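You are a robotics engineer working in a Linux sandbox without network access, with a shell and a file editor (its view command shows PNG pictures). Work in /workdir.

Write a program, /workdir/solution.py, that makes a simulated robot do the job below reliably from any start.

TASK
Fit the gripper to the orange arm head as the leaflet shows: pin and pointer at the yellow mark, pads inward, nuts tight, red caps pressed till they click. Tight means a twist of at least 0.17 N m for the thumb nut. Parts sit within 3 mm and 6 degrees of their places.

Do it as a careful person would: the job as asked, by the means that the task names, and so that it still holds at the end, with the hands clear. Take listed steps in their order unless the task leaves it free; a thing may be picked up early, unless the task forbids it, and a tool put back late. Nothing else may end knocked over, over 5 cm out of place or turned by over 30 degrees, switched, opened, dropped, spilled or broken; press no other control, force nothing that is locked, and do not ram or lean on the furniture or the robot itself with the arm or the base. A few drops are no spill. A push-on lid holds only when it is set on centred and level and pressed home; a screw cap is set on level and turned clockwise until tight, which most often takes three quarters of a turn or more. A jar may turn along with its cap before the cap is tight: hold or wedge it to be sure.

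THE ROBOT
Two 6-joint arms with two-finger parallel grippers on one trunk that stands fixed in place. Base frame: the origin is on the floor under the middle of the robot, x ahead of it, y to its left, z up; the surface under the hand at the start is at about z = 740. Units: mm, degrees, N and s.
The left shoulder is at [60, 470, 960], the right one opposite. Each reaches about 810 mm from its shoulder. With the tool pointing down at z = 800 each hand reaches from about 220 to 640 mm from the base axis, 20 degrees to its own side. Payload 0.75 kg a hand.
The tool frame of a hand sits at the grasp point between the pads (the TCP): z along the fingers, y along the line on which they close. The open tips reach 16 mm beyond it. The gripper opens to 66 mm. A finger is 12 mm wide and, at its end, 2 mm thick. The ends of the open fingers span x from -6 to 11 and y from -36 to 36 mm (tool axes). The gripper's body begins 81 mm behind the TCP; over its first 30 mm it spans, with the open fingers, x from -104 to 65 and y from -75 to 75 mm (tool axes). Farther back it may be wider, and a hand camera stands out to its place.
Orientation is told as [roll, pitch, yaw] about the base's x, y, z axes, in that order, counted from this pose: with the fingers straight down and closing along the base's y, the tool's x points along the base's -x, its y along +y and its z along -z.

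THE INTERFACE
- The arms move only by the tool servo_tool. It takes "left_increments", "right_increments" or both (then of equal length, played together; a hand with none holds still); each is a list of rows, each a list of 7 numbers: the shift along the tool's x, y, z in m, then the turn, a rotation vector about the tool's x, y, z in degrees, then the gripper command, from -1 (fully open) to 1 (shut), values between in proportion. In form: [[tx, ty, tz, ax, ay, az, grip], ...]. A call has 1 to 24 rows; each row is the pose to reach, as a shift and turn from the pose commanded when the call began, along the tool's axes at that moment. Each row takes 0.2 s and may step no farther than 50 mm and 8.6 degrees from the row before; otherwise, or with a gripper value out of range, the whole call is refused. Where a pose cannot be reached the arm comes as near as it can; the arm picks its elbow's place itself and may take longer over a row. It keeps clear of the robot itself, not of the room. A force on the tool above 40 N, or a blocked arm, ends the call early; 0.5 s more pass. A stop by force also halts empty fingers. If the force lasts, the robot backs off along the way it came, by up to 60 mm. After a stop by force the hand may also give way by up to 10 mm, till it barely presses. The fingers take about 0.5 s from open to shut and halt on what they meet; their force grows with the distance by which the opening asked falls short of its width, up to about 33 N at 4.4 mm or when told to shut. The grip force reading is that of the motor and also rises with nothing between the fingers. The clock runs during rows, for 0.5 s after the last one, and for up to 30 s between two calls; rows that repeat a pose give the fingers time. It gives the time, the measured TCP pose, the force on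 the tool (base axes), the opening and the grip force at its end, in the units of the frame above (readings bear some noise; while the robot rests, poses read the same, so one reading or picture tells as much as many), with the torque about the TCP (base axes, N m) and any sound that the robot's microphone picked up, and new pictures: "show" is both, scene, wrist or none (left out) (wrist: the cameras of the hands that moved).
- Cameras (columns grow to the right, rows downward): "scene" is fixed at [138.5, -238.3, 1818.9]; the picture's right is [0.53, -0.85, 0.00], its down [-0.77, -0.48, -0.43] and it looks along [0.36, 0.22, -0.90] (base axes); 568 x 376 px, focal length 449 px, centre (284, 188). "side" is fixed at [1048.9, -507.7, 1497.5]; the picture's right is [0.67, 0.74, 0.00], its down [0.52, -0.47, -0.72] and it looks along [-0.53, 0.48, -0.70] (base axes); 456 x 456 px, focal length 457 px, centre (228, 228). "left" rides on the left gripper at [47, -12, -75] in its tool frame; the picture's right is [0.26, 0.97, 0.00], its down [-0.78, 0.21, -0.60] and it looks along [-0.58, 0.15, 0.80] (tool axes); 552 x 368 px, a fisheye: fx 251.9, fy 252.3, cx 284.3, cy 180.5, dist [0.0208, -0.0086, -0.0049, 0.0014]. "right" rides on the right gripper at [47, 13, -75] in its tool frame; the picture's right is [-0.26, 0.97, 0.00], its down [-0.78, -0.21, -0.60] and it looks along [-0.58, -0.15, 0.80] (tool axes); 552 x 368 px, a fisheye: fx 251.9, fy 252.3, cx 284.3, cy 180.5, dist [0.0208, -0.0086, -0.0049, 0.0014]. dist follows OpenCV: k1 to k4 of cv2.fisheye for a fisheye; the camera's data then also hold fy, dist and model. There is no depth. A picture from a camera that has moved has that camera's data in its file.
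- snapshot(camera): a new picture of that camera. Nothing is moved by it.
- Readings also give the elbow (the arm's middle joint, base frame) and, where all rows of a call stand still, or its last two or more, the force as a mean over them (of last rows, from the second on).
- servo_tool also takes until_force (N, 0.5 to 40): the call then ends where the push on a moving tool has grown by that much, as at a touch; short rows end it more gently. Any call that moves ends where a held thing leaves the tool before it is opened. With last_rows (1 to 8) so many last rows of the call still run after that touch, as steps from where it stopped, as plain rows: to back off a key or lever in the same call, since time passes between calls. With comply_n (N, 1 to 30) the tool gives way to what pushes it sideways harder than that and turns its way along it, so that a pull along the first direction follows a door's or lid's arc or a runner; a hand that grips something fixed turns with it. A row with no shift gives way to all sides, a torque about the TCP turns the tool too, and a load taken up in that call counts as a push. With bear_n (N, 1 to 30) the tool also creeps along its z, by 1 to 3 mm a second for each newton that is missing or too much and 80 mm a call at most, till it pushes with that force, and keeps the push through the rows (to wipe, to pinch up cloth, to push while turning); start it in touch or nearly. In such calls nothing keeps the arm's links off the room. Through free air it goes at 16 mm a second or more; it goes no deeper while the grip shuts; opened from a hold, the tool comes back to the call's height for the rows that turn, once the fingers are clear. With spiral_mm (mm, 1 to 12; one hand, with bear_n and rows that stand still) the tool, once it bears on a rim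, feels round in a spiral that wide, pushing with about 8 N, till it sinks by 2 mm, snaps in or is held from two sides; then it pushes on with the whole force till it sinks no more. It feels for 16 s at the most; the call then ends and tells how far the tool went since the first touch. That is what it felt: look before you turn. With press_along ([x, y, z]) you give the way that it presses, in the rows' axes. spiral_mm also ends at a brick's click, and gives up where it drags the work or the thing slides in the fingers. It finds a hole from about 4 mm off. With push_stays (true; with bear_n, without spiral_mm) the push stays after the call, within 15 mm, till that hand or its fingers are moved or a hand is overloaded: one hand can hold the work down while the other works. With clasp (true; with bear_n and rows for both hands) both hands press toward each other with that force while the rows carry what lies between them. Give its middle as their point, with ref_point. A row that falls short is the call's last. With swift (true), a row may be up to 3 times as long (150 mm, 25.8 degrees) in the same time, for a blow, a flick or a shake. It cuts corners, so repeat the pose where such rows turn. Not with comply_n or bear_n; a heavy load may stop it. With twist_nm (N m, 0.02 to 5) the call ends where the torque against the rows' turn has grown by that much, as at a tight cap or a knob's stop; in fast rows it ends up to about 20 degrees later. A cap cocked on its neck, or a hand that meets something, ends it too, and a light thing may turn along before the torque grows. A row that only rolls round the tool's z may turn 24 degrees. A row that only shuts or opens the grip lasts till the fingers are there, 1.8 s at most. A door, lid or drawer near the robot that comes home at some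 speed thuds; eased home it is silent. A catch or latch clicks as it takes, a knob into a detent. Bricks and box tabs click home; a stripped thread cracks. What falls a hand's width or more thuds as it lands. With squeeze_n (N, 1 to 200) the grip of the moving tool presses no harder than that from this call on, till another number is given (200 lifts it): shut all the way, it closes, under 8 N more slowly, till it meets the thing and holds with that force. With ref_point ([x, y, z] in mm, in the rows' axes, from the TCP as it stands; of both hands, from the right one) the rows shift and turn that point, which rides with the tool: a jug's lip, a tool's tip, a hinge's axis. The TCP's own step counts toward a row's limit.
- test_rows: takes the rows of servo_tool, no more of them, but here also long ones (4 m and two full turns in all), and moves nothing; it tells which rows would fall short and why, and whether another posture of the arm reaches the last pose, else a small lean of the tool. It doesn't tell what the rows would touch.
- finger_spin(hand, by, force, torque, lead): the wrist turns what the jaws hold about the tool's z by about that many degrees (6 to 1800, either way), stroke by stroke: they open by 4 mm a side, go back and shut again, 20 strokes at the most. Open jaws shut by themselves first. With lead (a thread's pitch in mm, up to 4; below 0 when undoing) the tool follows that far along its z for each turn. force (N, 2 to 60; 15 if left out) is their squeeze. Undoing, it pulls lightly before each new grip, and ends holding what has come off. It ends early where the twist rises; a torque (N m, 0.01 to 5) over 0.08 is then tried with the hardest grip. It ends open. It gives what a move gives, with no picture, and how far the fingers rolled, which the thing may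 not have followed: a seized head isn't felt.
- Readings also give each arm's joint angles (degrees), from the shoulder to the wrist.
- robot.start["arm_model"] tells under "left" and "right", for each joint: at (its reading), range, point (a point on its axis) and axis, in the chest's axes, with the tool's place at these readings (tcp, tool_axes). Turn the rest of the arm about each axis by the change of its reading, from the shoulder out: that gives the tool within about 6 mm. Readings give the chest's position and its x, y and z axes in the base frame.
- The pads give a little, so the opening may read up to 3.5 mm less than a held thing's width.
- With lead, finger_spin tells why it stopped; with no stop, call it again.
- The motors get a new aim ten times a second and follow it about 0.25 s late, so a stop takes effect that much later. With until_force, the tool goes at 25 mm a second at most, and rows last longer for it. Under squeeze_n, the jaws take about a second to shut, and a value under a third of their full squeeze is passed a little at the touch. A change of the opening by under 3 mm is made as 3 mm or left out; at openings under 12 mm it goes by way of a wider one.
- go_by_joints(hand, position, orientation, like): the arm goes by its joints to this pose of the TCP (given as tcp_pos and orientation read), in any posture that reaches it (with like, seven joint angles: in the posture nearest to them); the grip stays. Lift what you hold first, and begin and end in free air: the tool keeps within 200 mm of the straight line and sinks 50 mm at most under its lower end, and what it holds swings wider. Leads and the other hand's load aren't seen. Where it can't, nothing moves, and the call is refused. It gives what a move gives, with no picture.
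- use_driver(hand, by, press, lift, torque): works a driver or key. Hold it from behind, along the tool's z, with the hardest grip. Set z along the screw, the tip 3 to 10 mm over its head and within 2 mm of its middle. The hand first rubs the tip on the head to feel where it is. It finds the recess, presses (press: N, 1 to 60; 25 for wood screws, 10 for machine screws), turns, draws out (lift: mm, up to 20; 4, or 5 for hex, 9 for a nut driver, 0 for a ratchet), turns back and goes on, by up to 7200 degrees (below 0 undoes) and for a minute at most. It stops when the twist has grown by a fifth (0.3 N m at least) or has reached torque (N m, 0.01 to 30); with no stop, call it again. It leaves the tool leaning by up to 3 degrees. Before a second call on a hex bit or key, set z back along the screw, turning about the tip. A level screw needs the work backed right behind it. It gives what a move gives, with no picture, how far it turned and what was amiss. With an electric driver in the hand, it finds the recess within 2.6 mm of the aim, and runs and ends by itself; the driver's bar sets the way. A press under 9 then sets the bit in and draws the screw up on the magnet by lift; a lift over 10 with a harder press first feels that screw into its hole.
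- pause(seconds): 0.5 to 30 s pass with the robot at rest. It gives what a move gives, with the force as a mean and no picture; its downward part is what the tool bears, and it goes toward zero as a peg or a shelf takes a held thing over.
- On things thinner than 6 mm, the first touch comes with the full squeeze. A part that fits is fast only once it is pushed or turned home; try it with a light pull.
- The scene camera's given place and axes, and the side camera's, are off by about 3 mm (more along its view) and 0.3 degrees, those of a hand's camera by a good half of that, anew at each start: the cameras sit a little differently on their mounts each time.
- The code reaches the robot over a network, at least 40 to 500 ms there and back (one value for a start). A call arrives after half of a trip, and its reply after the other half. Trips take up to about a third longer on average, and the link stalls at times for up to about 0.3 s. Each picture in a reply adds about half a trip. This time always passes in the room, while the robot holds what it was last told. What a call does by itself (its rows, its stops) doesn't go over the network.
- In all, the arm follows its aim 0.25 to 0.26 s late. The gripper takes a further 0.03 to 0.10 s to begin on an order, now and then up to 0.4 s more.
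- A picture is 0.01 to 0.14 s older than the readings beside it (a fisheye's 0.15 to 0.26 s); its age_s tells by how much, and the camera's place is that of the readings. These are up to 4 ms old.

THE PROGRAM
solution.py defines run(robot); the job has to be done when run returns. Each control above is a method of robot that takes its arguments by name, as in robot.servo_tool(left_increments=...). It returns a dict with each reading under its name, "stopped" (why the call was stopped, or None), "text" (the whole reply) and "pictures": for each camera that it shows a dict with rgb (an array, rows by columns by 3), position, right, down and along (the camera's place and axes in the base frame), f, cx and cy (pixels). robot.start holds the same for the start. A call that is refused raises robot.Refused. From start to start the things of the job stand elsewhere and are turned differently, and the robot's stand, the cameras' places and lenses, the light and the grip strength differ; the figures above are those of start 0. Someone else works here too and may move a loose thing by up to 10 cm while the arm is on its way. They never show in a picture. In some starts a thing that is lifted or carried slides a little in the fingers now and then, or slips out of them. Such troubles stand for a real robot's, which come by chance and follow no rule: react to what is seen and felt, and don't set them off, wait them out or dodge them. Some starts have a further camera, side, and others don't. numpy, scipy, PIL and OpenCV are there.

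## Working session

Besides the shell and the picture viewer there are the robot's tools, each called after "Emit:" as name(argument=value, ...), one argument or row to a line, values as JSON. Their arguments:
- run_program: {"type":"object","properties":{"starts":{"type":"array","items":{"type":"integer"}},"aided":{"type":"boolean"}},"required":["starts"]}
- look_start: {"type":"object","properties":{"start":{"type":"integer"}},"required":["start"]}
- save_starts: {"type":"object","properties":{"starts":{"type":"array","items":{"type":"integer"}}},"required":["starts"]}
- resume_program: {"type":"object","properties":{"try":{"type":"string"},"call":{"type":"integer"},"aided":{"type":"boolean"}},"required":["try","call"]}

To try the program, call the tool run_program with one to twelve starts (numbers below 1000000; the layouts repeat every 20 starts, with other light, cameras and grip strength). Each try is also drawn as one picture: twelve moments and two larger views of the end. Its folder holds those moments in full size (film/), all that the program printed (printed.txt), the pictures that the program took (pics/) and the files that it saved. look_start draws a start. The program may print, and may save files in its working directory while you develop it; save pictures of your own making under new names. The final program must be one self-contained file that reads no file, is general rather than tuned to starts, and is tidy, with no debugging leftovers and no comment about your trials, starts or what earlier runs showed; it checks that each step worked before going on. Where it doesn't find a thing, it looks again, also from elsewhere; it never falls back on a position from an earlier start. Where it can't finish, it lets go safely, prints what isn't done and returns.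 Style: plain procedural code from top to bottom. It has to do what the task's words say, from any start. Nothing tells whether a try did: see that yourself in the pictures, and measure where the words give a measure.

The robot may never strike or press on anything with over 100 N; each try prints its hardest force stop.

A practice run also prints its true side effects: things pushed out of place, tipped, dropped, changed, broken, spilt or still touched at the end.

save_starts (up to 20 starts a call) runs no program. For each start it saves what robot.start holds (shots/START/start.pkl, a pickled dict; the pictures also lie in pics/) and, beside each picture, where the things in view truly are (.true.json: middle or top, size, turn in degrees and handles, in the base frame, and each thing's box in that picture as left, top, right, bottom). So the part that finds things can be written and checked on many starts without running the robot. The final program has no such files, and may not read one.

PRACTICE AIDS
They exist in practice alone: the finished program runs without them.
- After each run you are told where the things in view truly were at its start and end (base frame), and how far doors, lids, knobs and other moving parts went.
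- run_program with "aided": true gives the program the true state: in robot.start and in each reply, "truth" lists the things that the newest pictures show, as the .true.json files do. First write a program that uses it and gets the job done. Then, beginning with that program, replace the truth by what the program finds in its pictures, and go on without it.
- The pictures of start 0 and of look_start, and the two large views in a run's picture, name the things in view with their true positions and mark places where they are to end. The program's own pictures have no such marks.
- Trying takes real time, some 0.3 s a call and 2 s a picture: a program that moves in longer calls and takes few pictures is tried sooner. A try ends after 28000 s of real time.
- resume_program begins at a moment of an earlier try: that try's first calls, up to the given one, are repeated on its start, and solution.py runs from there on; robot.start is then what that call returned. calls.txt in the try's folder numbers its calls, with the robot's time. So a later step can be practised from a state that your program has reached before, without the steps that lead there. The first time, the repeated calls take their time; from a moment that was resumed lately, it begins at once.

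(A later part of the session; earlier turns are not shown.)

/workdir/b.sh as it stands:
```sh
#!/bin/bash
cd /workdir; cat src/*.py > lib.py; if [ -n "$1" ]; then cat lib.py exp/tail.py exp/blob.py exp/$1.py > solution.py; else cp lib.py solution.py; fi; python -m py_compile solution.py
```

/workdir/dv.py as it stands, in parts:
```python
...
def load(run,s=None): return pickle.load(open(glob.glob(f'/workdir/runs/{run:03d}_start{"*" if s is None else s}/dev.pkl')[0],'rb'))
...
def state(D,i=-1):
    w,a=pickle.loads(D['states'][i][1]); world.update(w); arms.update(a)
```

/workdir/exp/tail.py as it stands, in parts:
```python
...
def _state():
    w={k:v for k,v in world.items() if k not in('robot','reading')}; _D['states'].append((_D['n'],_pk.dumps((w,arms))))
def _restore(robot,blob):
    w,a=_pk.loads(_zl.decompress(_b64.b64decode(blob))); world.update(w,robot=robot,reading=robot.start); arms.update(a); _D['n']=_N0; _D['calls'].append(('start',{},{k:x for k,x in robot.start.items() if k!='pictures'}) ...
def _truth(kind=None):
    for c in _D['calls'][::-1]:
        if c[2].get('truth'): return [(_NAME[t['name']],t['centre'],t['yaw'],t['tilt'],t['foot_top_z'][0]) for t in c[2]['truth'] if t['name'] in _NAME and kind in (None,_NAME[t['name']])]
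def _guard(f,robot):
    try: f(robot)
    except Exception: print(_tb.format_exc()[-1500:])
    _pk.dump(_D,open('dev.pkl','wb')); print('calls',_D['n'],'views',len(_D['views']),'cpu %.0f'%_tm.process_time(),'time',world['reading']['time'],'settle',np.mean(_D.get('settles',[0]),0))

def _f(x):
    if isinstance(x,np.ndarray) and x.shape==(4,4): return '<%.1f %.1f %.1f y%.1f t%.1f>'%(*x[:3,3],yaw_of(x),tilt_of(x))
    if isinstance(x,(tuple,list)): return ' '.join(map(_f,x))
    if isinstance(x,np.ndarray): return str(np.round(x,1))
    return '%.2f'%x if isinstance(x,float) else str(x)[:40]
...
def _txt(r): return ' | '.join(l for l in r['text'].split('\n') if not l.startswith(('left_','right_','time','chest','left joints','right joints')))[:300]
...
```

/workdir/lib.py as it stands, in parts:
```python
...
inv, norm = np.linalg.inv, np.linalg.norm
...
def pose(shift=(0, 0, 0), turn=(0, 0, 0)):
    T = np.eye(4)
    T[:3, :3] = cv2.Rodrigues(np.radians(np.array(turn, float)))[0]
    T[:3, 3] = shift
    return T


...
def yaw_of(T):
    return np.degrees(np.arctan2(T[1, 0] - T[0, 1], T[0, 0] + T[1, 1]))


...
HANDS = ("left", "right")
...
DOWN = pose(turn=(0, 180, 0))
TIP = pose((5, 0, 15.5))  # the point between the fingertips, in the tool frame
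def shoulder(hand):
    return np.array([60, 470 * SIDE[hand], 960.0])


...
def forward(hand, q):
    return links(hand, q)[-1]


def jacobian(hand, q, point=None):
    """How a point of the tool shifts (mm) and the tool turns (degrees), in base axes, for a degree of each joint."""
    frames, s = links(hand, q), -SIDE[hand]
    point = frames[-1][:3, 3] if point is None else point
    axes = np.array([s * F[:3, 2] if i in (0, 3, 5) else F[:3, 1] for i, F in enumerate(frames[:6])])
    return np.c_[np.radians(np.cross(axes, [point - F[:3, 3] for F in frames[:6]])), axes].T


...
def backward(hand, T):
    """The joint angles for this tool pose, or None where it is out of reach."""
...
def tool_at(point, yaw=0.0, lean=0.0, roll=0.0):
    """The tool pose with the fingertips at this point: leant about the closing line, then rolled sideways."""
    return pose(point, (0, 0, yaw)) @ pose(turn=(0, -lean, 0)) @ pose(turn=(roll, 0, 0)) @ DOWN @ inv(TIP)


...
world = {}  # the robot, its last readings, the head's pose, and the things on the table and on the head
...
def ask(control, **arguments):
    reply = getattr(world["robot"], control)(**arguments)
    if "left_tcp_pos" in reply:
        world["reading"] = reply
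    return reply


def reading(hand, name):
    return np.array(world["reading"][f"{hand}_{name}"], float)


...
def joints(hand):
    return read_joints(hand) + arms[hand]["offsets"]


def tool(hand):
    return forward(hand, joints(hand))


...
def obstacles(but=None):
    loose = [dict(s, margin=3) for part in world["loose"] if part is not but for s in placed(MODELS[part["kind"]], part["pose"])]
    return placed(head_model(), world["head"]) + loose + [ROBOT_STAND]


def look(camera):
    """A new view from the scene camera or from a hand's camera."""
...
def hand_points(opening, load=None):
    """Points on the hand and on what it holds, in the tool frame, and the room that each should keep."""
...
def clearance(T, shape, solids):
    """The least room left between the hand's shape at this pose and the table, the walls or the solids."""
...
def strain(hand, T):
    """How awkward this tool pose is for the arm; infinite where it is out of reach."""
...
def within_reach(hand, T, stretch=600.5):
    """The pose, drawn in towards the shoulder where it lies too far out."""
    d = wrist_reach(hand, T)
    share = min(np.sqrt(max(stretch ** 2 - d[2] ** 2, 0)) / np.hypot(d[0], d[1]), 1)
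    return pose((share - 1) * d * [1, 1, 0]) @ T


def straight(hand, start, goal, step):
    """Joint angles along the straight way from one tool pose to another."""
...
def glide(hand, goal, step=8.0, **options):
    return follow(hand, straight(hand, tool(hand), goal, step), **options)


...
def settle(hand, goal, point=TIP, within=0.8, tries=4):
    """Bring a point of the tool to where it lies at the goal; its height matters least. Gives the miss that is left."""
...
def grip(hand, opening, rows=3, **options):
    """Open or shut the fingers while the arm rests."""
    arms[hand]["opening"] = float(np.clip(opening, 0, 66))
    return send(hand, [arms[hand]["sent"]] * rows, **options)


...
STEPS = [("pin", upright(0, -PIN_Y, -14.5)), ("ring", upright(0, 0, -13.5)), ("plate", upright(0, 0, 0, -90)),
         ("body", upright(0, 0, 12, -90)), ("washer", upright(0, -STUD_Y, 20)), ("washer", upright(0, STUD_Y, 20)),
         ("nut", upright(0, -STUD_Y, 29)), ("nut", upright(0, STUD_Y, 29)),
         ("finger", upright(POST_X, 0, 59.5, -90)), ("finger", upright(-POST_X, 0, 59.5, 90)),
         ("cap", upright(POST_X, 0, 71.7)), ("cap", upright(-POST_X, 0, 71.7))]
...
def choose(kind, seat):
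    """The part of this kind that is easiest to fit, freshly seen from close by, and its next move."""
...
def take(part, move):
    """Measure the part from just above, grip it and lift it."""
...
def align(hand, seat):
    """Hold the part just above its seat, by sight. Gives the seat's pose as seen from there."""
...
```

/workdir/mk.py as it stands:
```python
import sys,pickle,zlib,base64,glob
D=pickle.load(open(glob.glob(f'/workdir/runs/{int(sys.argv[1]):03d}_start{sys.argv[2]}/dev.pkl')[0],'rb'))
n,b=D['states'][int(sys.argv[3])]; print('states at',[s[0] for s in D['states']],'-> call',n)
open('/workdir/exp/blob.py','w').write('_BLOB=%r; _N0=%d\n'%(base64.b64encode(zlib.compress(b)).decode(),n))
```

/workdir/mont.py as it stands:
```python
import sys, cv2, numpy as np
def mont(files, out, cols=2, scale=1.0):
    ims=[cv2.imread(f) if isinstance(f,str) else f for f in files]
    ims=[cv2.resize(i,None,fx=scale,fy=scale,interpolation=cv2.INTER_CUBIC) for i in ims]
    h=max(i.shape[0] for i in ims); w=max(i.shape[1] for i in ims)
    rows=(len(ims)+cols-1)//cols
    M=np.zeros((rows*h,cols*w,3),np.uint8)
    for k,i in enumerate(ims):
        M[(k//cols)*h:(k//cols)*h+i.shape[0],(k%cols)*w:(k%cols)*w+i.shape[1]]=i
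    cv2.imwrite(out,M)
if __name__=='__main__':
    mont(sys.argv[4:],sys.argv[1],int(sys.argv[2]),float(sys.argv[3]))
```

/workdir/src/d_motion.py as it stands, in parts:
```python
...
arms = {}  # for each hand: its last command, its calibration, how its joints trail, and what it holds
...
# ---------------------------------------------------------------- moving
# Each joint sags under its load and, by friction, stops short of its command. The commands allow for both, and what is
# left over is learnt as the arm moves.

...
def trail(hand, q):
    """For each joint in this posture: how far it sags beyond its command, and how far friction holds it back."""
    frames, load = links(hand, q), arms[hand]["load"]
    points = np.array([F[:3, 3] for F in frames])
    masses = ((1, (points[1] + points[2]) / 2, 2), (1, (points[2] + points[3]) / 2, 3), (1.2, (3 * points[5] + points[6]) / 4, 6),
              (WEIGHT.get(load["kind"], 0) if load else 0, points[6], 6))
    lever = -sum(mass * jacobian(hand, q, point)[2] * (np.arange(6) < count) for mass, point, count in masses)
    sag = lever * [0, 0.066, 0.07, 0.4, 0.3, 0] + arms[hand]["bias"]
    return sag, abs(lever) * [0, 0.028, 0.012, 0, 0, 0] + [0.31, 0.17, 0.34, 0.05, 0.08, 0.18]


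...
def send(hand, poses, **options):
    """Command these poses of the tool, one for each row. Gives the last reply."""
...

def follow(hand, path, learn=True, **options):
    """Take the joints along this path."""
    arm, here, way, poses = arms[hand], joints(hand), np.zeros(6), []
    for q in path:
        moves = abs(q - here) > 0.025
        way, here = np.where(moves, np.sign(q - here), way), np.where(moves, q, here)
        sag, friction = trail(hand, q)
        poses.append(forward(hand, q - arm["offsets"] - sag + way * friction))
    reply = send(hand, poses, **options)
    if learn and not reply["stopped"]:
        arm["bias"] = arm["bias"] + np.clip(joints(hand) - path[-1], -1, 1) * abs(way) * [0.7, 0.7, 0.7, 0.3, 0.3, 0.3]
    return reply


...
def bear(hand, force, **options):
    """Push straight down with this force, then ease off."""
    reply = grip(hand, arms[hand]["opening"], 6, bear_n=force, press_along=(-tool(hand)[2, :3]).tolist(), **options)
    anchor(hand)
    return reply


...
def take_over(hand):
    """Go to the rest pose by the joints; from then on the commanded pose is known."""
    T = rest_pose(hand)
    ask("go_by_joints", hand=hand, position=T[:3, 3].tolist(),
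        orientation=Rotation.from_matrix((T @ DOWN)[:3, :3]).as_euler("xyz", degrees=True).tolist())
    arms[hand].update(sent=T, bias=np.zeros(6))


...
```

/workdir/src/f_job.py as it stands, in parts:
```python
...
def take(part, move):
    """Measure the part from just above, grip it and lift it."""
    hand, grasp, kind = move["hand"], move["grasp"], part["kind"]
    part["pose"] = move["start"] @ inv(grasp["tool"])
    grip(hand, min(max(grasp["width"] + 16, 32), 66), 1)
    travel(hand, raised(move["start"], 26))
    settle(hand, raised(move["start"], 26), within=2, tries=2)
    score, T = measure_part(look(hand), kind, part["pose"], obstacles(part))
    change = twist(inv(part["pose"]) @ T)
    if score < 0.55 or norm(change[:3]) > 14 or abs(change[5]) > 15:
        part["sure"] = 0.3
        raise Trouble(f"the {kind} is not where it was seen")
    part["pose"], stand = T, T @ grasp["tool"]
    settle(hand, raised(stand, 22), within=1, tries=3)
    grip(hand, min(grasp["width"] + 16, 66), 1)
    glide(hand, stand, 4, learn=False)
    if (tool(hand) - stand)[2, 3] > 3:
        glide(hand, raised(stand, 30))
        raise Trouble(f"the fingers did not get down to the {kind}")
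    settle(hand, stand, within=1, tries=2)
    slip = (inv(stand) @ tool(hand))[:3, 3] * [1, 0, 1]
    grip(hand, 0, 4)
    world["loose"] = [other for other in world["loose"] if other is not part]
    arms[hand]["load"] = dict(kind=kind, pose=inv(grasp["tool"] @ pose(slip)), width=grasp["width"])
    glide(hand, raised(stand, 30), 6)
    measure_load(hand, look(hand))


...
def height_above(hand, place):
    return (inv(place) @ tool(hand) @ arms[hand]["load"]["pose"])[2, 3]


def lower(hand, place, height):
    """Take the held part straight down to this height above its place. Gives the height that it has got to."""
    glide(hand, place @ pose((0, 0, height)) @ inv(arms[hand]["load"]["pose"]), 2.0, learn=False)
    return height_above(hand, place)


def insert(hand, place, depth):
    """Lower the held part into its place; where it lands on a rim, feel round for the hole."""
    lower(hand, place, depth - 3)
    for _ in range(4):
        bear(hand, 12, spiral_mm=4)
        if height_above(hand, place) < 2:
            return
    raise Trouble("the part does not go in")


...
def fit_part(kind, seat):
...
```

View /workdir/runs/012_start0/film.png

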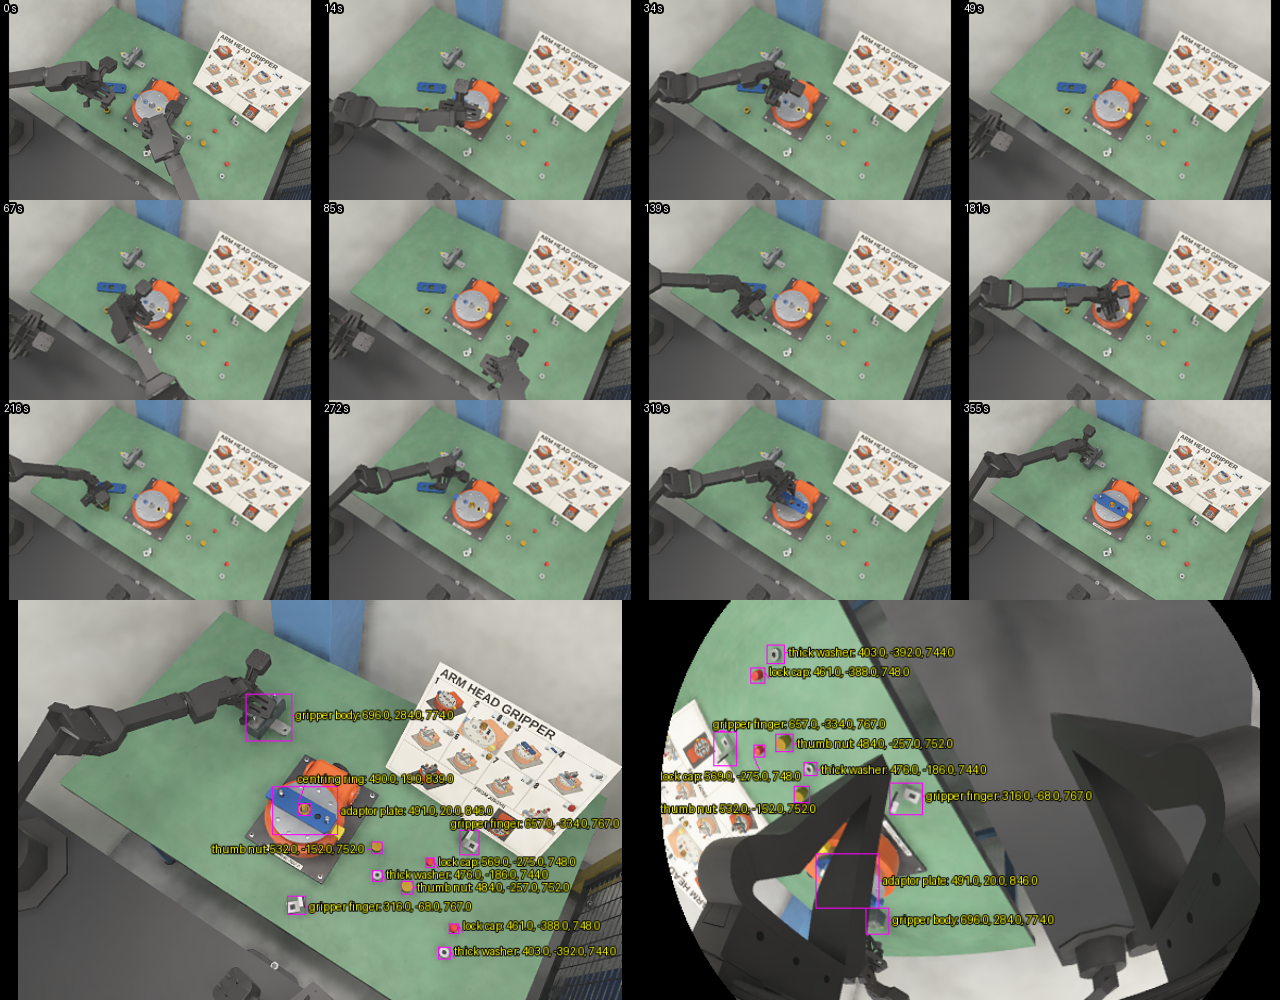

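```bash
cd /workdir && cat > k1.py <<'EOF'
from dv import *
D=load(int(sys.argv[1]),sys.argv[2]); state(D); hand=sys.argv[3]; a,b=int(sys.argv[4]),int(sys.argv[5])
n0=D['n']-len(D['calls'])
for i,(c,k,r) in enumerate(D['calls']):
    n=n0+i+1
    if a<=n<=b:
        if 'left_tcp_pos' not in r: print(n,c); continue
        world['reading']=r; T=tool(hand)@TIP; rows=k.get(hand+'_increments',[])
        print(n,c[:5],len(rows),'t%.1f'%r['time'],T[:3,3].round(1),'q',joints(hand).round(1),'F',reading(hand,'ft_force').round(0),'M',reading(hand,'torque').round(2),'w',r[hand+'_grip_width'],{x:y for x,y in k.items() if 'incre' not in x and x!='press_along'} if c=='servo_tool' else '',(r['stopped'] or '')[:40], 'SHORT' if 'out of reach' in r['text'] else '')
print(np.round(D.get('settles',[]),1).tolist())
EOF
python k1.py 12 0 left 167 181; python k1.py 12 0 left 114 121 | head -8
```

```text
167 snapshot
168 servo 23 t337.0 [658.1 290.6 872.9] q [ 21.1  39.7  68.9 -19.9  43.1  32.9] F [ 2. -1.  2.] M [ 0.02  0.07 -0.01] w 66.1 {}  
169 servo 2 t338.1 [658.1 291.  871.8] q [ 21.1  39.8  69.  -20.   43.   33. ] F [0. 0. 2.] M [0.02 0.1  0.01] w 66.1 {}  
170 snapshot
171 servo 1 t343.0 [657.7 291.5 870.2] q [ 21.1  39.9  69.1 -19.9  43.   33. ] F [-0. -0.  1.] M [ 0.04  0.03 -0.03] w 56.0 {}  
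172 servo 5 t344.7 [698.  290.5 793.6] q [ 19.7  54.8  55.8 -19.5  41.   31.7] F [-6.  2.  3.] M [0.01 0.08 0.02] w 56.0 {}  
173 servo 2 t345.8 [699.2 284.  792.9] q [ 20.5  55.2  55.8 -21.8  40.2  34.3] F [-3.  1.  1.] M [0.08 0.06 0.  ] w 56.0 {}  
174 servo 2 t346.9 [701.4 284.2 792.5] q [ 20.5  55.4  55.8 -22.6  39.5  35.4] F [-2.  0.  1.] M [0.03 0.1  0.03] w 56.0 {}  
175 snapshot
176 servo 2 t348.5 [700.2 282.5 786. ] q [ 20.7  56.   55.9 -22.7  39.1  35.8] F [-1.  1.  2.] M [0.04 0.04 0.03] w 56.0 {}  
177 servo 2 t349.6 [699.7 280.6 786.2] q [ 20.9  56.   55.8 -22.8  39.2  35.6] F [ 6. -2. -3.] M [ 0.02 -0.06  0.04] w 56.0 {}  
178 servo 2 t350.8 [699.4 280.3 787.6] q [ 20.8  55.8  55.8 -22.2  39.3  35.4] F [ 8. -3. -3.] M [0.02 0.03 0.06] w 56.0 {}  
179 servo 1 t351.7 [699.4 280.3 787.7] q [ 20.8  55.8  55.8 -22.2  39.3  35.3] F [ 4. -2. -3.] M [0.02 0.01 0.05] w 56.0 {}  
180 servo 7 t353.9 [707.7 284.3 784.5] q [ 19.6  56.9  54.3 -19.   38.   31.6] F [-11.   4.  12.] M [-0.28  0.09 -0.09] w 55.6 {}  
181 servo 3 t355.1 [699.  280.2 797.2] q [ 20.   55.   54.8 -17.1  41.   29.2] F [ 6. -1. -3.] M [-0.04 -0.08  0.02] w 56.0 {}  
[[1.0, 0.7], [1.0, 0.2], [2.0, 1.5], [1.0, 0.5], [1.0, 0.5], [2.0, 7.9], [3.0, 5.6], [2.0, 2.7], [4.0, 6.7], [4.0, 3.0], [2.0, 0.4], [2.0, 9.9], [3.0, 4.0], [2.0, 2.8], [4.0, 6.9], [4.0, 4.3], [4.0, 1.2], [4.0, 2.8], [2.0, 13.4], [3.0, 8.9]]
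114 servo 2 t235.1 [485.1  19.8 860.2] q [46.6 44.3 59.4  0.  54.4 -0.8] F [ 1. -2.  2.] M [0.05 0.05 0.03] w 26.5 {}  
115 servo 2 t236.2 [486.6  20.2 859.1] q [46.5 44.5 59.2 -0.1 54.3 -0.8] F [-6.  7. -1.] M [-0.01 -0.01 -0.01] w 26.5 {}  
116 servo 4 t237.8 [485.9  19.6 851.3] q [46.7 45.  59.9 -0.2 53.2 -0.9] F [ 2. -1.  2.] M [ 0.05  0.07 -0.01] w 26.5 {}  
117 servo 6 t255.9 [485.7  19.9 840.4] q [46.8 44.1 64.4 -0.7 47.3  0.5] F [-4.  8. 13.] M [-0.06  0.11 -0.05] w 26.5 {'bear_n': 12, 'spiral_mm': 4}  
118 servo 3 t257.8 [486.8  18.5 840.9] q [46.8 44.1 64.5 -0.8 46.7  0.6] F [ 3. -4.  1.] M [0.05 0.1  0.  ] w 35.5 {}  SHORT
119 servo 8 t260.1 [456.9  23.3 857.6] q [48.9 38.3 71.7 -2.  46.1  3.3] F [ 5. -6. -1.] M [-0.06 -0.06  0.06] w 35.5 {}  
120 servo 2 t262.3 [456.5  24.1 857.3] q [48.9 38.3 71.7 -2.1 46.3  3.3] F [ 1. -1.  0.] M [0.09 0.02 0.02] w 66.1 {}  
121 snapshot
```

```bash
cd /workdir && python - <<'EOF'
import re
p='src/d_motion.py'; s=open(p).read()
s=s.replace('''# Each joint sags under its load and, by friction, stops short of its command. The commands allow for both, and what is
# left over is learnt as the arm moves.''','''# Each joint sags under its load and, by friction, stops short of its command; the commands allow for both. Rows count
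# from the commanded pose, which is not told, so it is reckoned anew after each free move.''')
s=s.replace('''    sag = lever * [0, 0.066, 0.07, 0.4, 0.3, 0] + arms[hand]["bias"]
    return sag, abs(lever)''','''    return lever * [0, 0.066, 0.07, 0.4, 0.3, 0], abs(lever)''')
s=s.replace('''        poses.append(forward(hand, q - arm["offsets"] - sag + way * friction))
    reply = send(hand, poses, **options)
    if learn and not reply["stopped"]:
        arm["bias"] = arm["bias"] + np.clip(joints(hand) - path[-1], -1, 1) * abs(way) * [0.7, 0.7, 0.7, 0.3, 0.3, 0.3]
    return reply''','''        commands.append(q - arm["offsets"] - sag + way * friction)
    reply = send(hand, [forward(hand, q) for q in commands], **options)
    if free and not reply["stopped"]:
        miss = joints(hand) - path[-1]
        chance = np.clip(miss, -0.5, 0.5) * [0.2, 0.2, 0.2, 0.5, 0.5, 0.5] * abs(way) + np.clip(miss, -friction, friction) * (way == 0)
        arm["sent"] = forward(hand, commands[-1] + miss - chance)
    return reply''')
s=s.replace('''def follow(hand, path, learn=True, **options):
    """Take the joints along this path."""
    arm, here, way, poses =''','''def follow(hand, path, free=True, **options):
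    """Take the joints along this path; it is free if it ends in free air."""
    arm, here, way, commands =''')
s=s.replace('''    arms[hand].update(sent=T, bias=np.zeros(6))''','''    arms[hand]["sent"] = T''')
open(p,'w').write(s)
p='src/f_job.py'; s=open(p).read()
s=s.replace('learn=False','free=False')
s=s.replace('''    lower(hand, place, depth - 3)
    for _ in range(4):
        bear(hand, 12, spiral_mm=4)
        if height_above(hand, place) < 2:
            return
''','''    lower(hand, place, depth - 3)
    for attempt in range(6):
        bear(hand, 12, spiral_mm=4) if attempt % 2 else bear(hand, 5)
        if height_above(hand, place) < 2:
            return
''')
open(p,'w').write(s)
EOF
cat > exp/t3.py <<'EOF'
def _main(robot):
    _restore(robot,_BLOB)
    for kind,seat in STEPS[len(world['fitted']):6]:
        fit_part(kind,seat); _state()
def run(robot): _guard(_main,robot)
EOF
python mk.py 12 0 3 && ./b.sh t3
```

```text
states at [55, 83, 121, 167] -> call 167
```

Emit:
resume_program(
  try="012_start0",
  call=167,
  aided=true,
)

```text
start 0: the program ran to its end; ended at 580 s after 135 calls; force stops 0; side effects: none; picture: runs/013_start0/film.png
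truly, at the start (base frame, mm): centring ring middle [383.0, 213.0, 752.0], turned -4.0 degrees; index pin middle [349.0, 80.0, 752.0], turned 15.0 degrees; adaptor plate middle [497.0, 274.0, 746.0], turned 117.0 degrees; gripper body middle [695.0, 284.0, 774.0], turned 88.0 degrees; thick washer middle [403.0, -392.0, 744.0], turned 147.0 degrees; gripper finger middle [316.0, -68.0, 767.0], turned 42.0 degrees; thick washer middle [476.0, -186.0, 744.0], turned 58.0 degrees; gripper finger middle [657.0, -334.0, 767.0], turned 176.0 degrees; thumb nut middle [532.0, -152.0, 752.0], turned 5.0 degrees; lock cap middle [569.0, -275.0, 748.0], turned 131.0 degrees; thumb nut middle [484.0, -257.0, 752.0], turned -85.0 degrees; lock cap middle [461.0, -388.0, 748.0], turned -167.0 degrees
truly, at the end (base frame, mm): centring ring middle [490.0, 20.0, 839.0], turned 78.0 degrees; adaptor plate middle [490.0, 21.0, 846.0], turned -90.0 degrees; gripper body middle [490.0, 14.0, 886.0], turned -90.0 degrees; thick washer middle [490.0, 80.0, 864.0], turned -152.0 degrees; gripper finger middle [316.0, -68.0, 767.0], turned 42.0 degrees; thick washer middle [490.0, -40.0, 864.0], turned 29.0 degrees; gripper finger middle [657.0, -334.0, 767.0], turned 176.0 degrees; thumb nut middle [532.0, -152.0, 752.0], turned 5.0 degrees; lock cap middle [569.0, -275.0, 748.0], turned 131.0 degrees; thumb nut middle [484.0, -257.0, 752.0], turned -85.0 degrees; lock cap middle [461.0, -388.0, 748.0], turned -167.0 degrees
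choose body <550.0 300.0 740.0 y150.0 t0.0> left lean31 roll0 cost2.0 
 203 load v5 f0.69 [-0.3 -0.8 -0.4  0.4 -0.2 -0.2] w41.8
 208 load v6 f0.73 [ 0.2 -0.1 -0.2  0.1  0.3 -0.1] w41.8
 208 measure_head f0.87 [-0.4  0.6 -1.6  0.1 -0.2 -0.1]
 210 lower 22.0 -> 24.6 xy[ 1.  -0.3]
 211 bear t1.9 [ 0.7 -0.9 -8.1 -0.7 -0.5 -0. ] F[ 4.1 -4.9 -3.5] | 
   [stopped] stopped in row 6 (left hand): it sank and bears again, or is held from two sides; the commanded pose is now the measured one
 212 bear t4.4 [  0.7  -0.2 -15.9  -0.3  -2.    0.2] F[-3.5  3.8 -0.3] | the left tool went since the first touch: [0.5, 0.1, -13.7] | stopped in row 6 (left hand): it sank and bears again, or is held from two sides; the commanded pose is now the measured one
 216 measure_head f0.88 [ 0.2  0.3 -0.1 -0.  -0.1  0.1]
 216 inspect 0.83 [-0.2  0.1 -0.7 -0.6  0.2  0.2]
 221 choose washer <473.4 -190.6 739.8 y0.0 t0.0> right lean16 roll0 cost0.6 
 235 load v10 f0.61 [-0.5 -0.9 -0.9 -0.4  1.2  0.1] w20.3
 239 load v11 f0.62 [-0.1 -0.2  0.4 -0.  -0.2  0. ] w20.3
 239 measure_head f0.73 [-0.3  0.1  0.4 -0.9  0.2 -0.2]
 244 lower 14.0 -> 17.4 xy[ 0.5 -0.3]
 245 bear t1.8 [-0.  -0.1 -0.2  0.  -0.   0. ] F[1.6 1.9 6.2] | 
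   [stopped] stopped in row 6 (right hand): it sank and bears again, or is held from two sides; the commanded pose is now the measured one
 246 bear t3.7 [ -0.4  -0.8 -16.8  -0.1   0.3  -0.1] F[3.3 3.2 4.7] | the right tool went since the first touch: [-0.4, -1.0, -16.9] | stopped in row 6 (right hand): it sank and bears again, or is held from two sides; the commanded pose is now the measured one
 250 measure_head f0.78 [-0.1 -0.3  0.2 -0.4 -0.1 -0.1]
 250 inspect 0.79 [-0.  -0.1 -0.1 -0.1 -0.6 -0. ]
 253 choose washer <399.8 -395.8 739.9 y0.0 t0.0> right lean0 roll0 cost4.4 RELAY<330.0 20.0 740.0 y0.0 t0.0>
 265 load v15 f0.61 [-0.  -0.6 -0.1 -0.4  1.8  0. ] w20.3
 268 lower 1.0 -> 1.9 xy[ 0.5 -2.7]
 269 bear t1.8 [ 0.2  0.2 -0.1  0.1 -0.  -0. ] F[0.3 1.6 6.2] | 
 276 choose washer <334.6 20.7 739.9 y0.0 t0.0> left lean16 roll0 cost0.4 
 288 load v18 f0.63 [-0.  -0.7  2.  -0.2 -0.1  0.1] w20.3
 292 load v19 f0.67 [-0.2 -0.2  0.5 -0.  -0.7  0. ] w20.3
 292 measure_head f0.78 [ 0.5 -0.7 -0.7  0.1 -0.3  0. ]
 297 lower 14.0 -> 15.6 xy[ 0.5 -0.3]
 298 bear t1.9 [  0.    0.2 -16.   -0.1  -0.   -0. ] F[-1.   0.   8.1] | 
 302 measure_head f0.83 [ 0.7 -0.4  0.   0.2 -0.4  0.1]
 302 inspect 0.66 [ 0.7  0.3 -0.1  0.2  0.2  0. ]
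calls 302 views 21 cpu 27 time 579.9 settle [1.67 0.84]
```

```bash
cd /workdir && cat > exp/t6.py <<'EOF'
def _range(hand,place,lean,z):
    so=obstacles(); heading=np.degrees(np.arctan2(*(place[:3,3]-shoulder(hand))[1::-1])); sh=hand_points(34)
    best=run_=[]
    for a in np.arange(heading+96,heading-97,-8):
        T=tool_at(place[:3,3]+[0,0,z],a,lean)
        run_=run_+[a] if strain(hand,T)<6 and clearance(T,sh,so)>1.5 else []
        best=max(best,run_,key=len)
    return best
def _m(hand):
    J=jacobian(hand,joints(hand)); return 'Mz%.2f F%s w%.1f'%(reading(hand,'torque')[2],_f(reading(hand,'ft_force')),reading(hand,'grip_width'))
def _nut():
    return [(t[1],t[2],t[3]) for t in _truth('nut') if t[1][2]>800]
def _main(robot):
    _restore(robot,_BLOB); world['detours']=0
    kind,seat=STEPS[6]
    part,move=choose(kind,seat); hand=move['hand']; take(part,move)
    place=align(hand,inv(world['head'])@move['end']@inv(move['grasp']['tool']))
    lower(hand,place,8); bear(hand,5); print('height',height_above(hand,place)); look(hand); print(_nut()); _state()
    for lean in (0,8,16,24,31,38): print(lean,[len(_range(h,place,lean,18))*8-8 for h in HANDS])
    lean=move['grasp']['lean']; turns=_range(hand,place,lean,18)
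    T=tool(hand); y=yaw_of(T@DOWN); P=pose(place[:3,3]); print('yaw',y,turns[0],turns[-1])
    r=follow(hand,[backward(hand,within_reach(hand,P@pose((0,0,-1.5),(0,0,-a))@inv(P)@T)) for a in np.arange(4,y-turns[-1],8)],free=False,twist_nm=0.2); print('first',_m(hand),height_above(hand,place))
    arms[hand]['load']=None; grip(hand,34,2); look(hand); print(_nut())
    lean=max((8,16,24,31,38),key=lambda l:min(len(_range(hand,place,l,18)),16)); turns=_range(hand,place,lean,18)[:16]
    path=[backward(hand,tool_at(place[:3,3]+[0,0,18],a,lean)) for a in turns]
    for i in range(14):
        follow(hand,path[::-1] if i else straight(hand,tool(hand),forward(hand,path[-1]),8)+path[::-1]); settle(hand,forward(hand,path[0]),tries=1)
        grip(hand,0,3,squeeze_n=12); a=_m(hand)
        r=follow(hand,path,free=False,twist_nm=0.2); print(i,a,'->',_m(hand),'yaw %.0f'%yaw_of(tool(hand)@DOWN),'t',r['time'],_txt(r)[:100])
        grip(hand,34,2); look(hand); print('   ',_nut())
        if r['stopped']: break
    _state()
def run(robot): _guard(_main,robot)
EOF
python mk.py 13 0 2 && ./b.sh t6
```

```text
states at [216, 250, 302] -> call 302
```

Emit:
resume_program(
  try="013_start0",
  call=302,
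  aided=true,
)

```text
start 0: the program ran to its end; ended at 797 s after 104 calls; force stops 0; side effects: none; picture: runs/014_start0/film.png
truly, at the start (base frame, mm): centring ring middle [383.0, 213.0, 752.0], turned -4.0 degrees; index pin middle [349.0, 80.0, 752.0], turned 15.0 degrees; adaptor plate middle [497.0, 274.0, 746.0], turned 117.0 degrees; gripper body middle [695.0, 284.0, 774.0], turned 88.0 degrees; thick washer middle [403.0, -392.0, 744.0], turned 147.0 degrees; gripper finger middle [316.0, -68.0, 767.0], turned 42.0 degrees; thick washer middle [476.0, -186.0, 744.0], turned 58.0 degrees; gripper finger middle [657.0, -334.0, 767.0], turned 176.0 degrees; thumb nut middle [532.0, -152.0, 752.0], turned 5.0 degrees; lock cap middle [569.0, -275.0, 748.0], turned 131.0 degrees; thumb nut middle [484.0, -257.0, 752.0], turned -85.0 degrees; lock cap middle [461.0, -388.0, 748.0], turned -167.0 degrees
truly, at the end (base frame, mm): centring ring middle [490.0, 20.0, 839.0], turned 78.0 degrees; adaptor plate middle [490.0, 21.0, 846.0], turned -90.0 degrees; gripper body middle [490.0, 14.0, 886.0], turned -90.0 degrees; thick washer middle [490.0, 80.0, 864.0], turned -152.0 degrees; gripper finger middle [316.0, -68.0, 767.0], turned 42.0 degrees; thick washer middle [490.0, -40.0, 864.0], turned 29.0 degrees; gripper finger middle [657.0, -334.0, 767.0], turned 176.0 degrees; thumb nut middle [490.0, -40.0, 882.0], turned 95.0 degrees; lock cap middle [569.0, -275.0, 748.0], turned 131.0 degrees; thumb nut middle [484.0, -257.0, 752.0], turned -85.0 degrees; lock cap middle [461.0, -388.0, 748.0], turned -167.0 degrees; leaflet middle [810.0, -285.0, 873.0], turned -97.0 degrees
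 307 choose nut <528.6 -155.5 739.9 y0.0 t0.0> right lean16 roll0 cost0.4 
 317 load v2 f0.79 [-0.3 -1.1 -0.3 -0.3  0.3  0.1] w23.0
 321 load v3 f0.77 [-0.1 -0.1  0.  -0.1  0.2  0. ] w23.0
 321 measure_head f0.74 [-0.2  0.3  0.5 -0.6  0.1 -0. ]
 322 lower 8.0 -> 10.4 xy[1.5 0.1]
 323 bear t1.9 [ 0.3 -1.6 -3.  -0.1  0.1 -0.3] F[-3.8 -4.1  5.2] | 
height 7.443155815456816
[([490.0, -40.0, 888.0], 23.0, 0)]
0 [-8, -8]
8 [-8, 48]
16 [-8, 128]
24 [16, 144]
31 [64, 144]
38 [56, 128]
yaw 44.75559569001459 109.00280658269327 -18.997193417306732
first Mz0.09 F[-5.4 -6.6  5. ] w23.0 7.377894144239942
[([490.0, -40.0, 888.0], -36.0, 0)]
0 Mz0.04 F[5.7 5.1 2.7] w23.8 -> Mz0.08 F[-0.9 -2.5  3.7] w23.6 yaw -11 t 633.5 
    [([490.0, -40.0, 888.0], -155.0, 0)]
1 Mz-0.01 F[-8.9 -6.8 -3.7] w23.6 -> Mz0.05 F[-6.9 -8.1  3.9] w23.2 yaw -11 t 646.2 
    [([490.0, -40.0, 887.0], 92.0, 0)]
2 Mz-0.04 F[4.3 4.3 0.3] w23.2 -> Mz0.11 F[-4.7 -7.3 -0.9] w23.2 yaw -10 t 658.0 
    [([490.0, -40.0, 887.0], -25.0, 0)]
3 Mz-0.03 F[-0.3  0.6  1.2] w23.2 -> Mz0.07 F[-5.3 -7.1  0. ] w23.2 yaw -10 t 669.6 
    [([490.0, -40.0, 887.0], -145.0, 0)]
4 Mz0.10 F[10.1  8.7  1.7] w23.2 -> Mz0.08 F[ -9.  -10.7   0.6] w23.2 yaw -10 t 682.2 
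    [([490.0, -40.0, 886.0], 96.0, 0)]
5 Mz-0.05 F[-5.  -3.3  0.5] w23.2 -> Mz0.09 F[-7.1 -8.7 -5.4] w23.2 yaw -10 t 695.1 
    [([490.0, -40.0, 886.0], -24.0, 0)]
6 Mz0.04 F[3.1 1.3 2.6] w23.2 -> Mz0.09 F[ -9.4 -11.8  -0.1] w23.2 yaw -11 t 708.7 
    [([490.0, -40.0, 885.0], -145.0, 0)]
7 Mz-0.04 F[6.3 4.7 7.1] w23.2 -> Mz0.07 F[0.5 0.3 6.1] w23.2 yaw -11 t 721.4 
    [([490.0, -40.0, 885.0], 95.0, 0)]
8 Mz0.01 F[-0.7 -0.8 -3.2] w23.2 -> Mz0.10 F[-7.  -7.1 -0.7] w23.2 yaw -10 t 734.7 
    [([490.0, -40.0, 885.0], -24.0, 0)]
9 Mz0.05 F[4.3 3.7 6.8] w23.2 -> Mz0.06 F[-6.2 -6.9  0.2] w23.2 yaw -11 t 747.8 
    [([490.0, -40.0, 884.0], -145.0, 0)]
10 Mz-0.09 F[ 1.9  2.1 -0.4] w23.2 -> Mz0.12 F[-5.5 -7.2 -0.1] w23.2 yaw -11 t 759.3 
    [([490.0, -40.0, 884.0], 95.0, 0)]
11 Mz-0.06 F[-6.7 -2.8  0.2] w23.2 -> Mz0.11 F[-6.6 -7.9 -0.3] w23.2 yaw -10 t 770.8 
    [([490.0, -40.0, 883.0], -25.0, 0)]
12 Mz0.07 F[3.3 2.2 1.9] w23.2 -> Mz0.08 F[-6.6 -8.1  0.3] w23.2 yaw -10 t 782.2 
    [([490.0, -40.0, 883.0], -145.0, 0)]
13 Mz-0.02 F[10.4  8.6  1. ] w23.2 -> Mz0.11 F[-6.6 -7.7  0.5] w23.2 yaw -10 t 795.3 
    [([490.0, -40.0, 882.0], 95.0, 0)]
calls 406 views 20 cpu 6 time 796.5 settle [0.68 1.07]
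```

```bash
cd /workdir && cat > exp/t7.py <<'EOF'
exec_=None
EOF
sed -n '1,/^def _main/p' exp/t6.py | head -n -1 > exp/t7.py; cat >> exp/t7.py <<'EOF'
def _main(robot):
    _restore(robot,_BLOB); hand='right'
    kind,seat=STEPS[6]; place=world['head']@seat
    turns=_range(hand,place,16,18)[:16]
    path=[backward(hand,tool_at(place[:3,3]+[0,0,18],a,16)) for a in turns]
    n=0
    for i in range(7):
        follow(hand,path[::-1])
        grip(hand,0,3,squeeze_n=12); a=_m(hand); t0=world['reading']['time']
        r=follow(hand,path,free=False,twist_nm=0.2); print(i,a,'->',_m(hand),'yaw %.0f of %.0f'%(yaw_of(tool(hand)@DOWN),turns[0]),'t',r['time']-t0,reading(hand,'grip_force'),_txt(r)[:200])
        if r['stopped']:
            ask('pause',seconds=1); print('  pause',_m(hand))
            k=int((turns[0]-yaw_of(tool(hand)@DOWN))/8)
            grip(hand,34,2); print('  open',_m(hand),'yaw %.1f'%yaw_of(tool(hand)@DOWN)); look(hand); print('   ',_nut()); n+=1; break
        grip(hand,34,2); look(hand); print('   ',_nut())
    _state()
    for sq in (8,12):
        P=pose(place[:3,3]); mid=turns[6]
        glide(hand,tool_at(place[:3,3]+[0,0,18],mid,16)); settle(hand,tool_at(place[:3,3]+[0,0,18],mid,16)); print('free',_m(hand))
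        grip(hand,0,3,squeeze_n=sq); print('shut',sq,_m(hand),'yaw %.1f'%yaw_of(tool(hand)@DOWN))
        for a in (1,2,3,4,6,8,12):
            r=follow(hand,[backward(hand,tool_at(place[:3,3]+[0,0,18],mid-a,16))],free=False); print('  ',a,_m(hand),'yaw %.1f'%(mid-yaw_of(tool(hand)@DOWN)))
        grip(hand,34,2); look(hand); print('   ',_nut())
    _state()
def run(robot): _guard(_main,robot)
EOF
python mk.py 14 0 1 && ./b.sh t7
```

```text
states at [324, 406] -> call 406
```

Emit:
resume_program(
  try="014_start0",
  call=406,
  aided=true,
)

```text
start 0: the program ran to its end; ended at 916 s after 63 calls; force stops 0; side effects: none; picture: runs/015_start0/film.png
truly, at the start (base frame, mm): centring ring middle [383.0, 213.0, 752.0], turned -4.0 degrees; index pin middle [349.0, 80.0, 752.0], turned 15.0 degrees; adaptor plate middle [497.0, 274.0, 746.0], turned 117.0 degrees; gripper body middle [695.0, 284.0, 774.0], turned 88.0 degrees; thick washer middle [403.0, -392.0, 744.0], turned 147.0 degrees; gripper finger middle [316.0, -68.0, 767.0], turned 42.0 degrees; thick washer middle [476.0, -186.0, 744.0], turned 58.0 degrees; gripper finger middle [657.0, -334.0, 767.0], turned 176.0 degrees; thumb nut middle [532.0, -152.0, 752.0], turned 5.0 degrees; lock cap middle [569.0, -275.0, 748.0], turned 131.0 degrees; thumb nut middle [484.0, -257.0, 752.0], turned -85.0 degrees; lock cap middle [461.0, -388.0, 748.0], turned -167.0 degrees
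truly, at the end (base frame, mm): adaptor plate middle [490.0, 21.0, 846.0], turned -90.0 degrees; gripper body middle [490.0, 14.0, 886.0], turned -90.0 degrees; thick washer middle [491.0, 80.0, 865.0], turned -152.0 degrees; gripper finger middle [316.0, -68.0, 767.0], turned 42.0 degrees; thick washer middle [490.0, -40.0, 864.0], turned 28.0 degrees; gripper finger middle [657.0, -334.0, 767.0], turned 176.0 degrees; thumb nut middle [490.0, -40.0, 881.0], turned 8.0 degrees; lock cap middle [569.0, -275.0, 748.0], turned 131.0 degrees; thumb nut middle [484.0, -257.0, 752.0], turned -85.0 degrees; lock cap middle [461.0, -388.0, 748.0], turned -167.0 degrees; leaflet middle [810.0, -285.0, 873.0], turned -97.0 degrees
0 Mz-0.07 F[-2.8 -1.8  1.6] w23.2 -> Mz0.07 F[-7.1 -8.9 -0.1] w23.2 yaw -10 of 109 t 3.8999999999999773 9.8 
    [([490.0, -40.0, 882.0], -25.0, 0)]
1 Mz-0.04 F[-3.6 -2.6  0.5] w23.2 -> Mz0.06 F[-4.4 -7.3  0.1] w23.2 yaw -10 of 109 t 3.8999999999999773 9.7 
    [([490.0, -40.0, 882.0], -145.0, 0)]
2 Mz-0.09 F[-7.5 -4.5  0.4] w23.2 -> Mz0.12 F[-5.3 -6.3  0.4] w23.2 yaw -10 of 109 t 3.8999999999999773 9.7 
    [([490.0, -40.0, 881.0], 96.0, 0)]
3 Mz0.04 F[6.1 4.3 4.8] w23.2 -> Mz0.22 F[-6.1 -8.   0.7] w23.6 yaw -10 of 109 t 3.8999999999999773 11.1 
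    [([490.0, -40.0, 881.0], 11.0, 0)]
4 Mz0.08 F[-8.2 -4.9 -0.4] w23.6 -> Mz0.13 F[5.8 4.9 6.4] w23.4 yaw -10 of 109 t 5.600000000000023 9.4 
    [([490.0, -40.0, 881.0], 10.0, 0)]
5 Mz0.05 F[-8.4 -6.7  1.7] w23.4 -> Mz0.23 F[-7.  -7.7 -0.4] w23.4 yaw -10 of 109 t 3.8999999999999773 9.9 
    [([490.0, -40.0, 881.0], 9.0, 0)]
6 Mz-0.07 F[1.6 2.4 2.3] w23.2 -> Mz0.21 F[-6.5 -8.1 -0.1] w23.4 yaw -10 of 109 t 3.8999999999999773 10.8 
    [([490.0, -40.0, 881.0], 8.0, 0)]
free Mz0.00 F[-0.2 -0.6 -2. ] w34.4
shut 8 Mz0.02 F[ 5.1  6.7 -0.6] w23.8 yaw 61.2
   1 Mz0.05 F[ 0.6 -0.4  2.9] w23.6 yaw 1.1
   2 Mz0.07 F[2.7 2.6 5.6] w23.6 yaw 1.8
   3 Mz0.02 F[3.5 2.3 7.4] w23.6 yaw 2.9
   4 Mz0.02 F[7.8 8.  0.1] w23.6 yaw 3.8
   6 Mz0.10 F[7.2 7.5 1. ] w23.4 yaw 5.8
   8 Mz0.15 F[-4.5 -4.5  2.4] w23.4 yaw 7.7
   12 Mz0.13 F[-0.4 -1.1  3. ] w23.4 yaw 11.3
    [([490.0, -40.0, 881.0], 8.0, 0)]
free Mz-0.02 F[ 5.7  4.9 -0.2] w34.4
shut 12 Mz-0.07 F[4.5 3.9 0.1] w23.6 yaw 61.2
   1 Mz0.13 F[8.4 6.6 0.1] w23.6 yaw 0.8
   2 Mz0.14 F[ 7.7  6.8 -1. ] w23.6 yaw 1.6
   3 Mz0.12 F[ 4.5  3.2 -2.2] w23.6 yaw 2.5
   4 Mz0.08 F[3.9 4.  0.5] w23.4 yaw 3.9
   6 Mz0.05 F[ 2.4  2.1 -1.1] w23.2 yaw 5.9
   8 Mz0.12 F[5.9 5.9 0.7] w23.2 yaw 7.6
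   12 Mz0.23 F[ 7.9  6.7 -0.2] w23.2 yaw 11.6
    [([490.0, -40.0, 881.0], 8.0, 0)]
calls 469 views 9 cpu 1 time 915.5 settle [2.5  1.14]
```

```bash
cd /workdir && python - <<'EOF'
from dv import *
D=load(9,0)
for c,k,r in D['calls']:
    if 'heard' in r.get('text',''): print(r['text'][-700:]); print(list(r)); break
D=load(13,0)
for c,k,r in D['calls']:
    if r.get('stopped'): print(r['text']); break
EOF
```

```text
rce: [-0.5, 0.46, -3.12]
left_torque: [-0.04, -0.02, 0.01]
left_grip_width: 46.6
left_grip_force: 0.1
left_joint angles: [76.5, 32.3, 0.0, 97.2, -29.7, 62.4, 126.3]
left_elbow: [108.9, 265.0, 1181.9]
right_tcp_pos: [92.7, -219.7, 1048.3]
right_orientation: [3.8, -0.7, 79.2]
right_ft_force: [0.6, 0.0, 0.1]
right_mean force: [0.11, -0.06, 0.29]
right_torque: [0.0, 0.03, -0.02]
right_grip_width: 66.1
right_grip_force: 0.1
right_joint angles: [79.6, -20.6, 0.0, 113.4, 3.8, 86.6, 0.1]
right_elbow: [51.0, -518.8, 1262.0]
left joints allow a turn about the tool's z of: [300.0, -50.0]
chest position: [0.0, -0.2, 960.0]
chest axes: [[1.0, 0.0, 0.0], [0.0, 1.0, 0.0], [0.0, 0.0, 1.0]]
heard: thud, thud
['stopped', 'text', 'time', 'left_tcp_pos', 'left_orientation', 'left_ft_force', 'left_mean force', 'left_torque', 'left_grip_width', 'left_grip_force', 'left_joint angles', 'left_elbow', 'right_tcp_pos', 'right_orientation', 'right_ft_force', 'right_mean force', 'right_torque', 'right_grip_width', 'right_grip_force', 'right_joint angles', 'right_elbow', "left joints allow a turn about the tool's z of", 'chest position', 'chest axes', 'heard', 'truth']
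time: 423.9
left_tcp_pos: [487.9, 24.1, 886.5]
left_orientation: [-1.0, -32.8, 1.1]
left_ft_force: [-3.5, 3.8, -0.3]
left_mean force: [0.29, -1.04, 2.63]
left_torque: [-0.35, -0.06, -0.2]
left_grip_width: 41.8
left_grip_force: 33.2
left_joint angles: [54.3, 45.8, 0.0, 58.1, -30.5, 59.1, 67.0]
left_elbow: [209.9, 261.8, 1127.1]
right_tcp_pos: [100.7, -221.9, 1041.1]
right_orientation: [0.0, 0.8, 80.1]
right_ft_force: [0.7, 1.4, -0.6]
right_mean force: [0.15, -0.14, 0.02]
right_torque: [-0.04, -0.02, 0.02]
right_grip_width: 66.1
right_grip_force: 0.2
right_joint angles: [80.7, -19.6, 0.0, 113.8, 0.0, 86.8, 0.6]
right_elbow: [53.0, -514.0, 1263.0]
left joints allow a turn about the tool's z of: [240.0, -100.0]
the left tool went since the first touch: [0.5, 0.1, -13.7]
chest position: [0.0, -0.2, 960.0]
chest axes: [[1.0, 0.0, 0.0001], [0.0, 1.0, 0.0], [-0.0001, 0.0, 1.0]]
stopped in row 6 (left hand): it sank and bears again, or is held from two sides; the commanded pose is now the measured one
```

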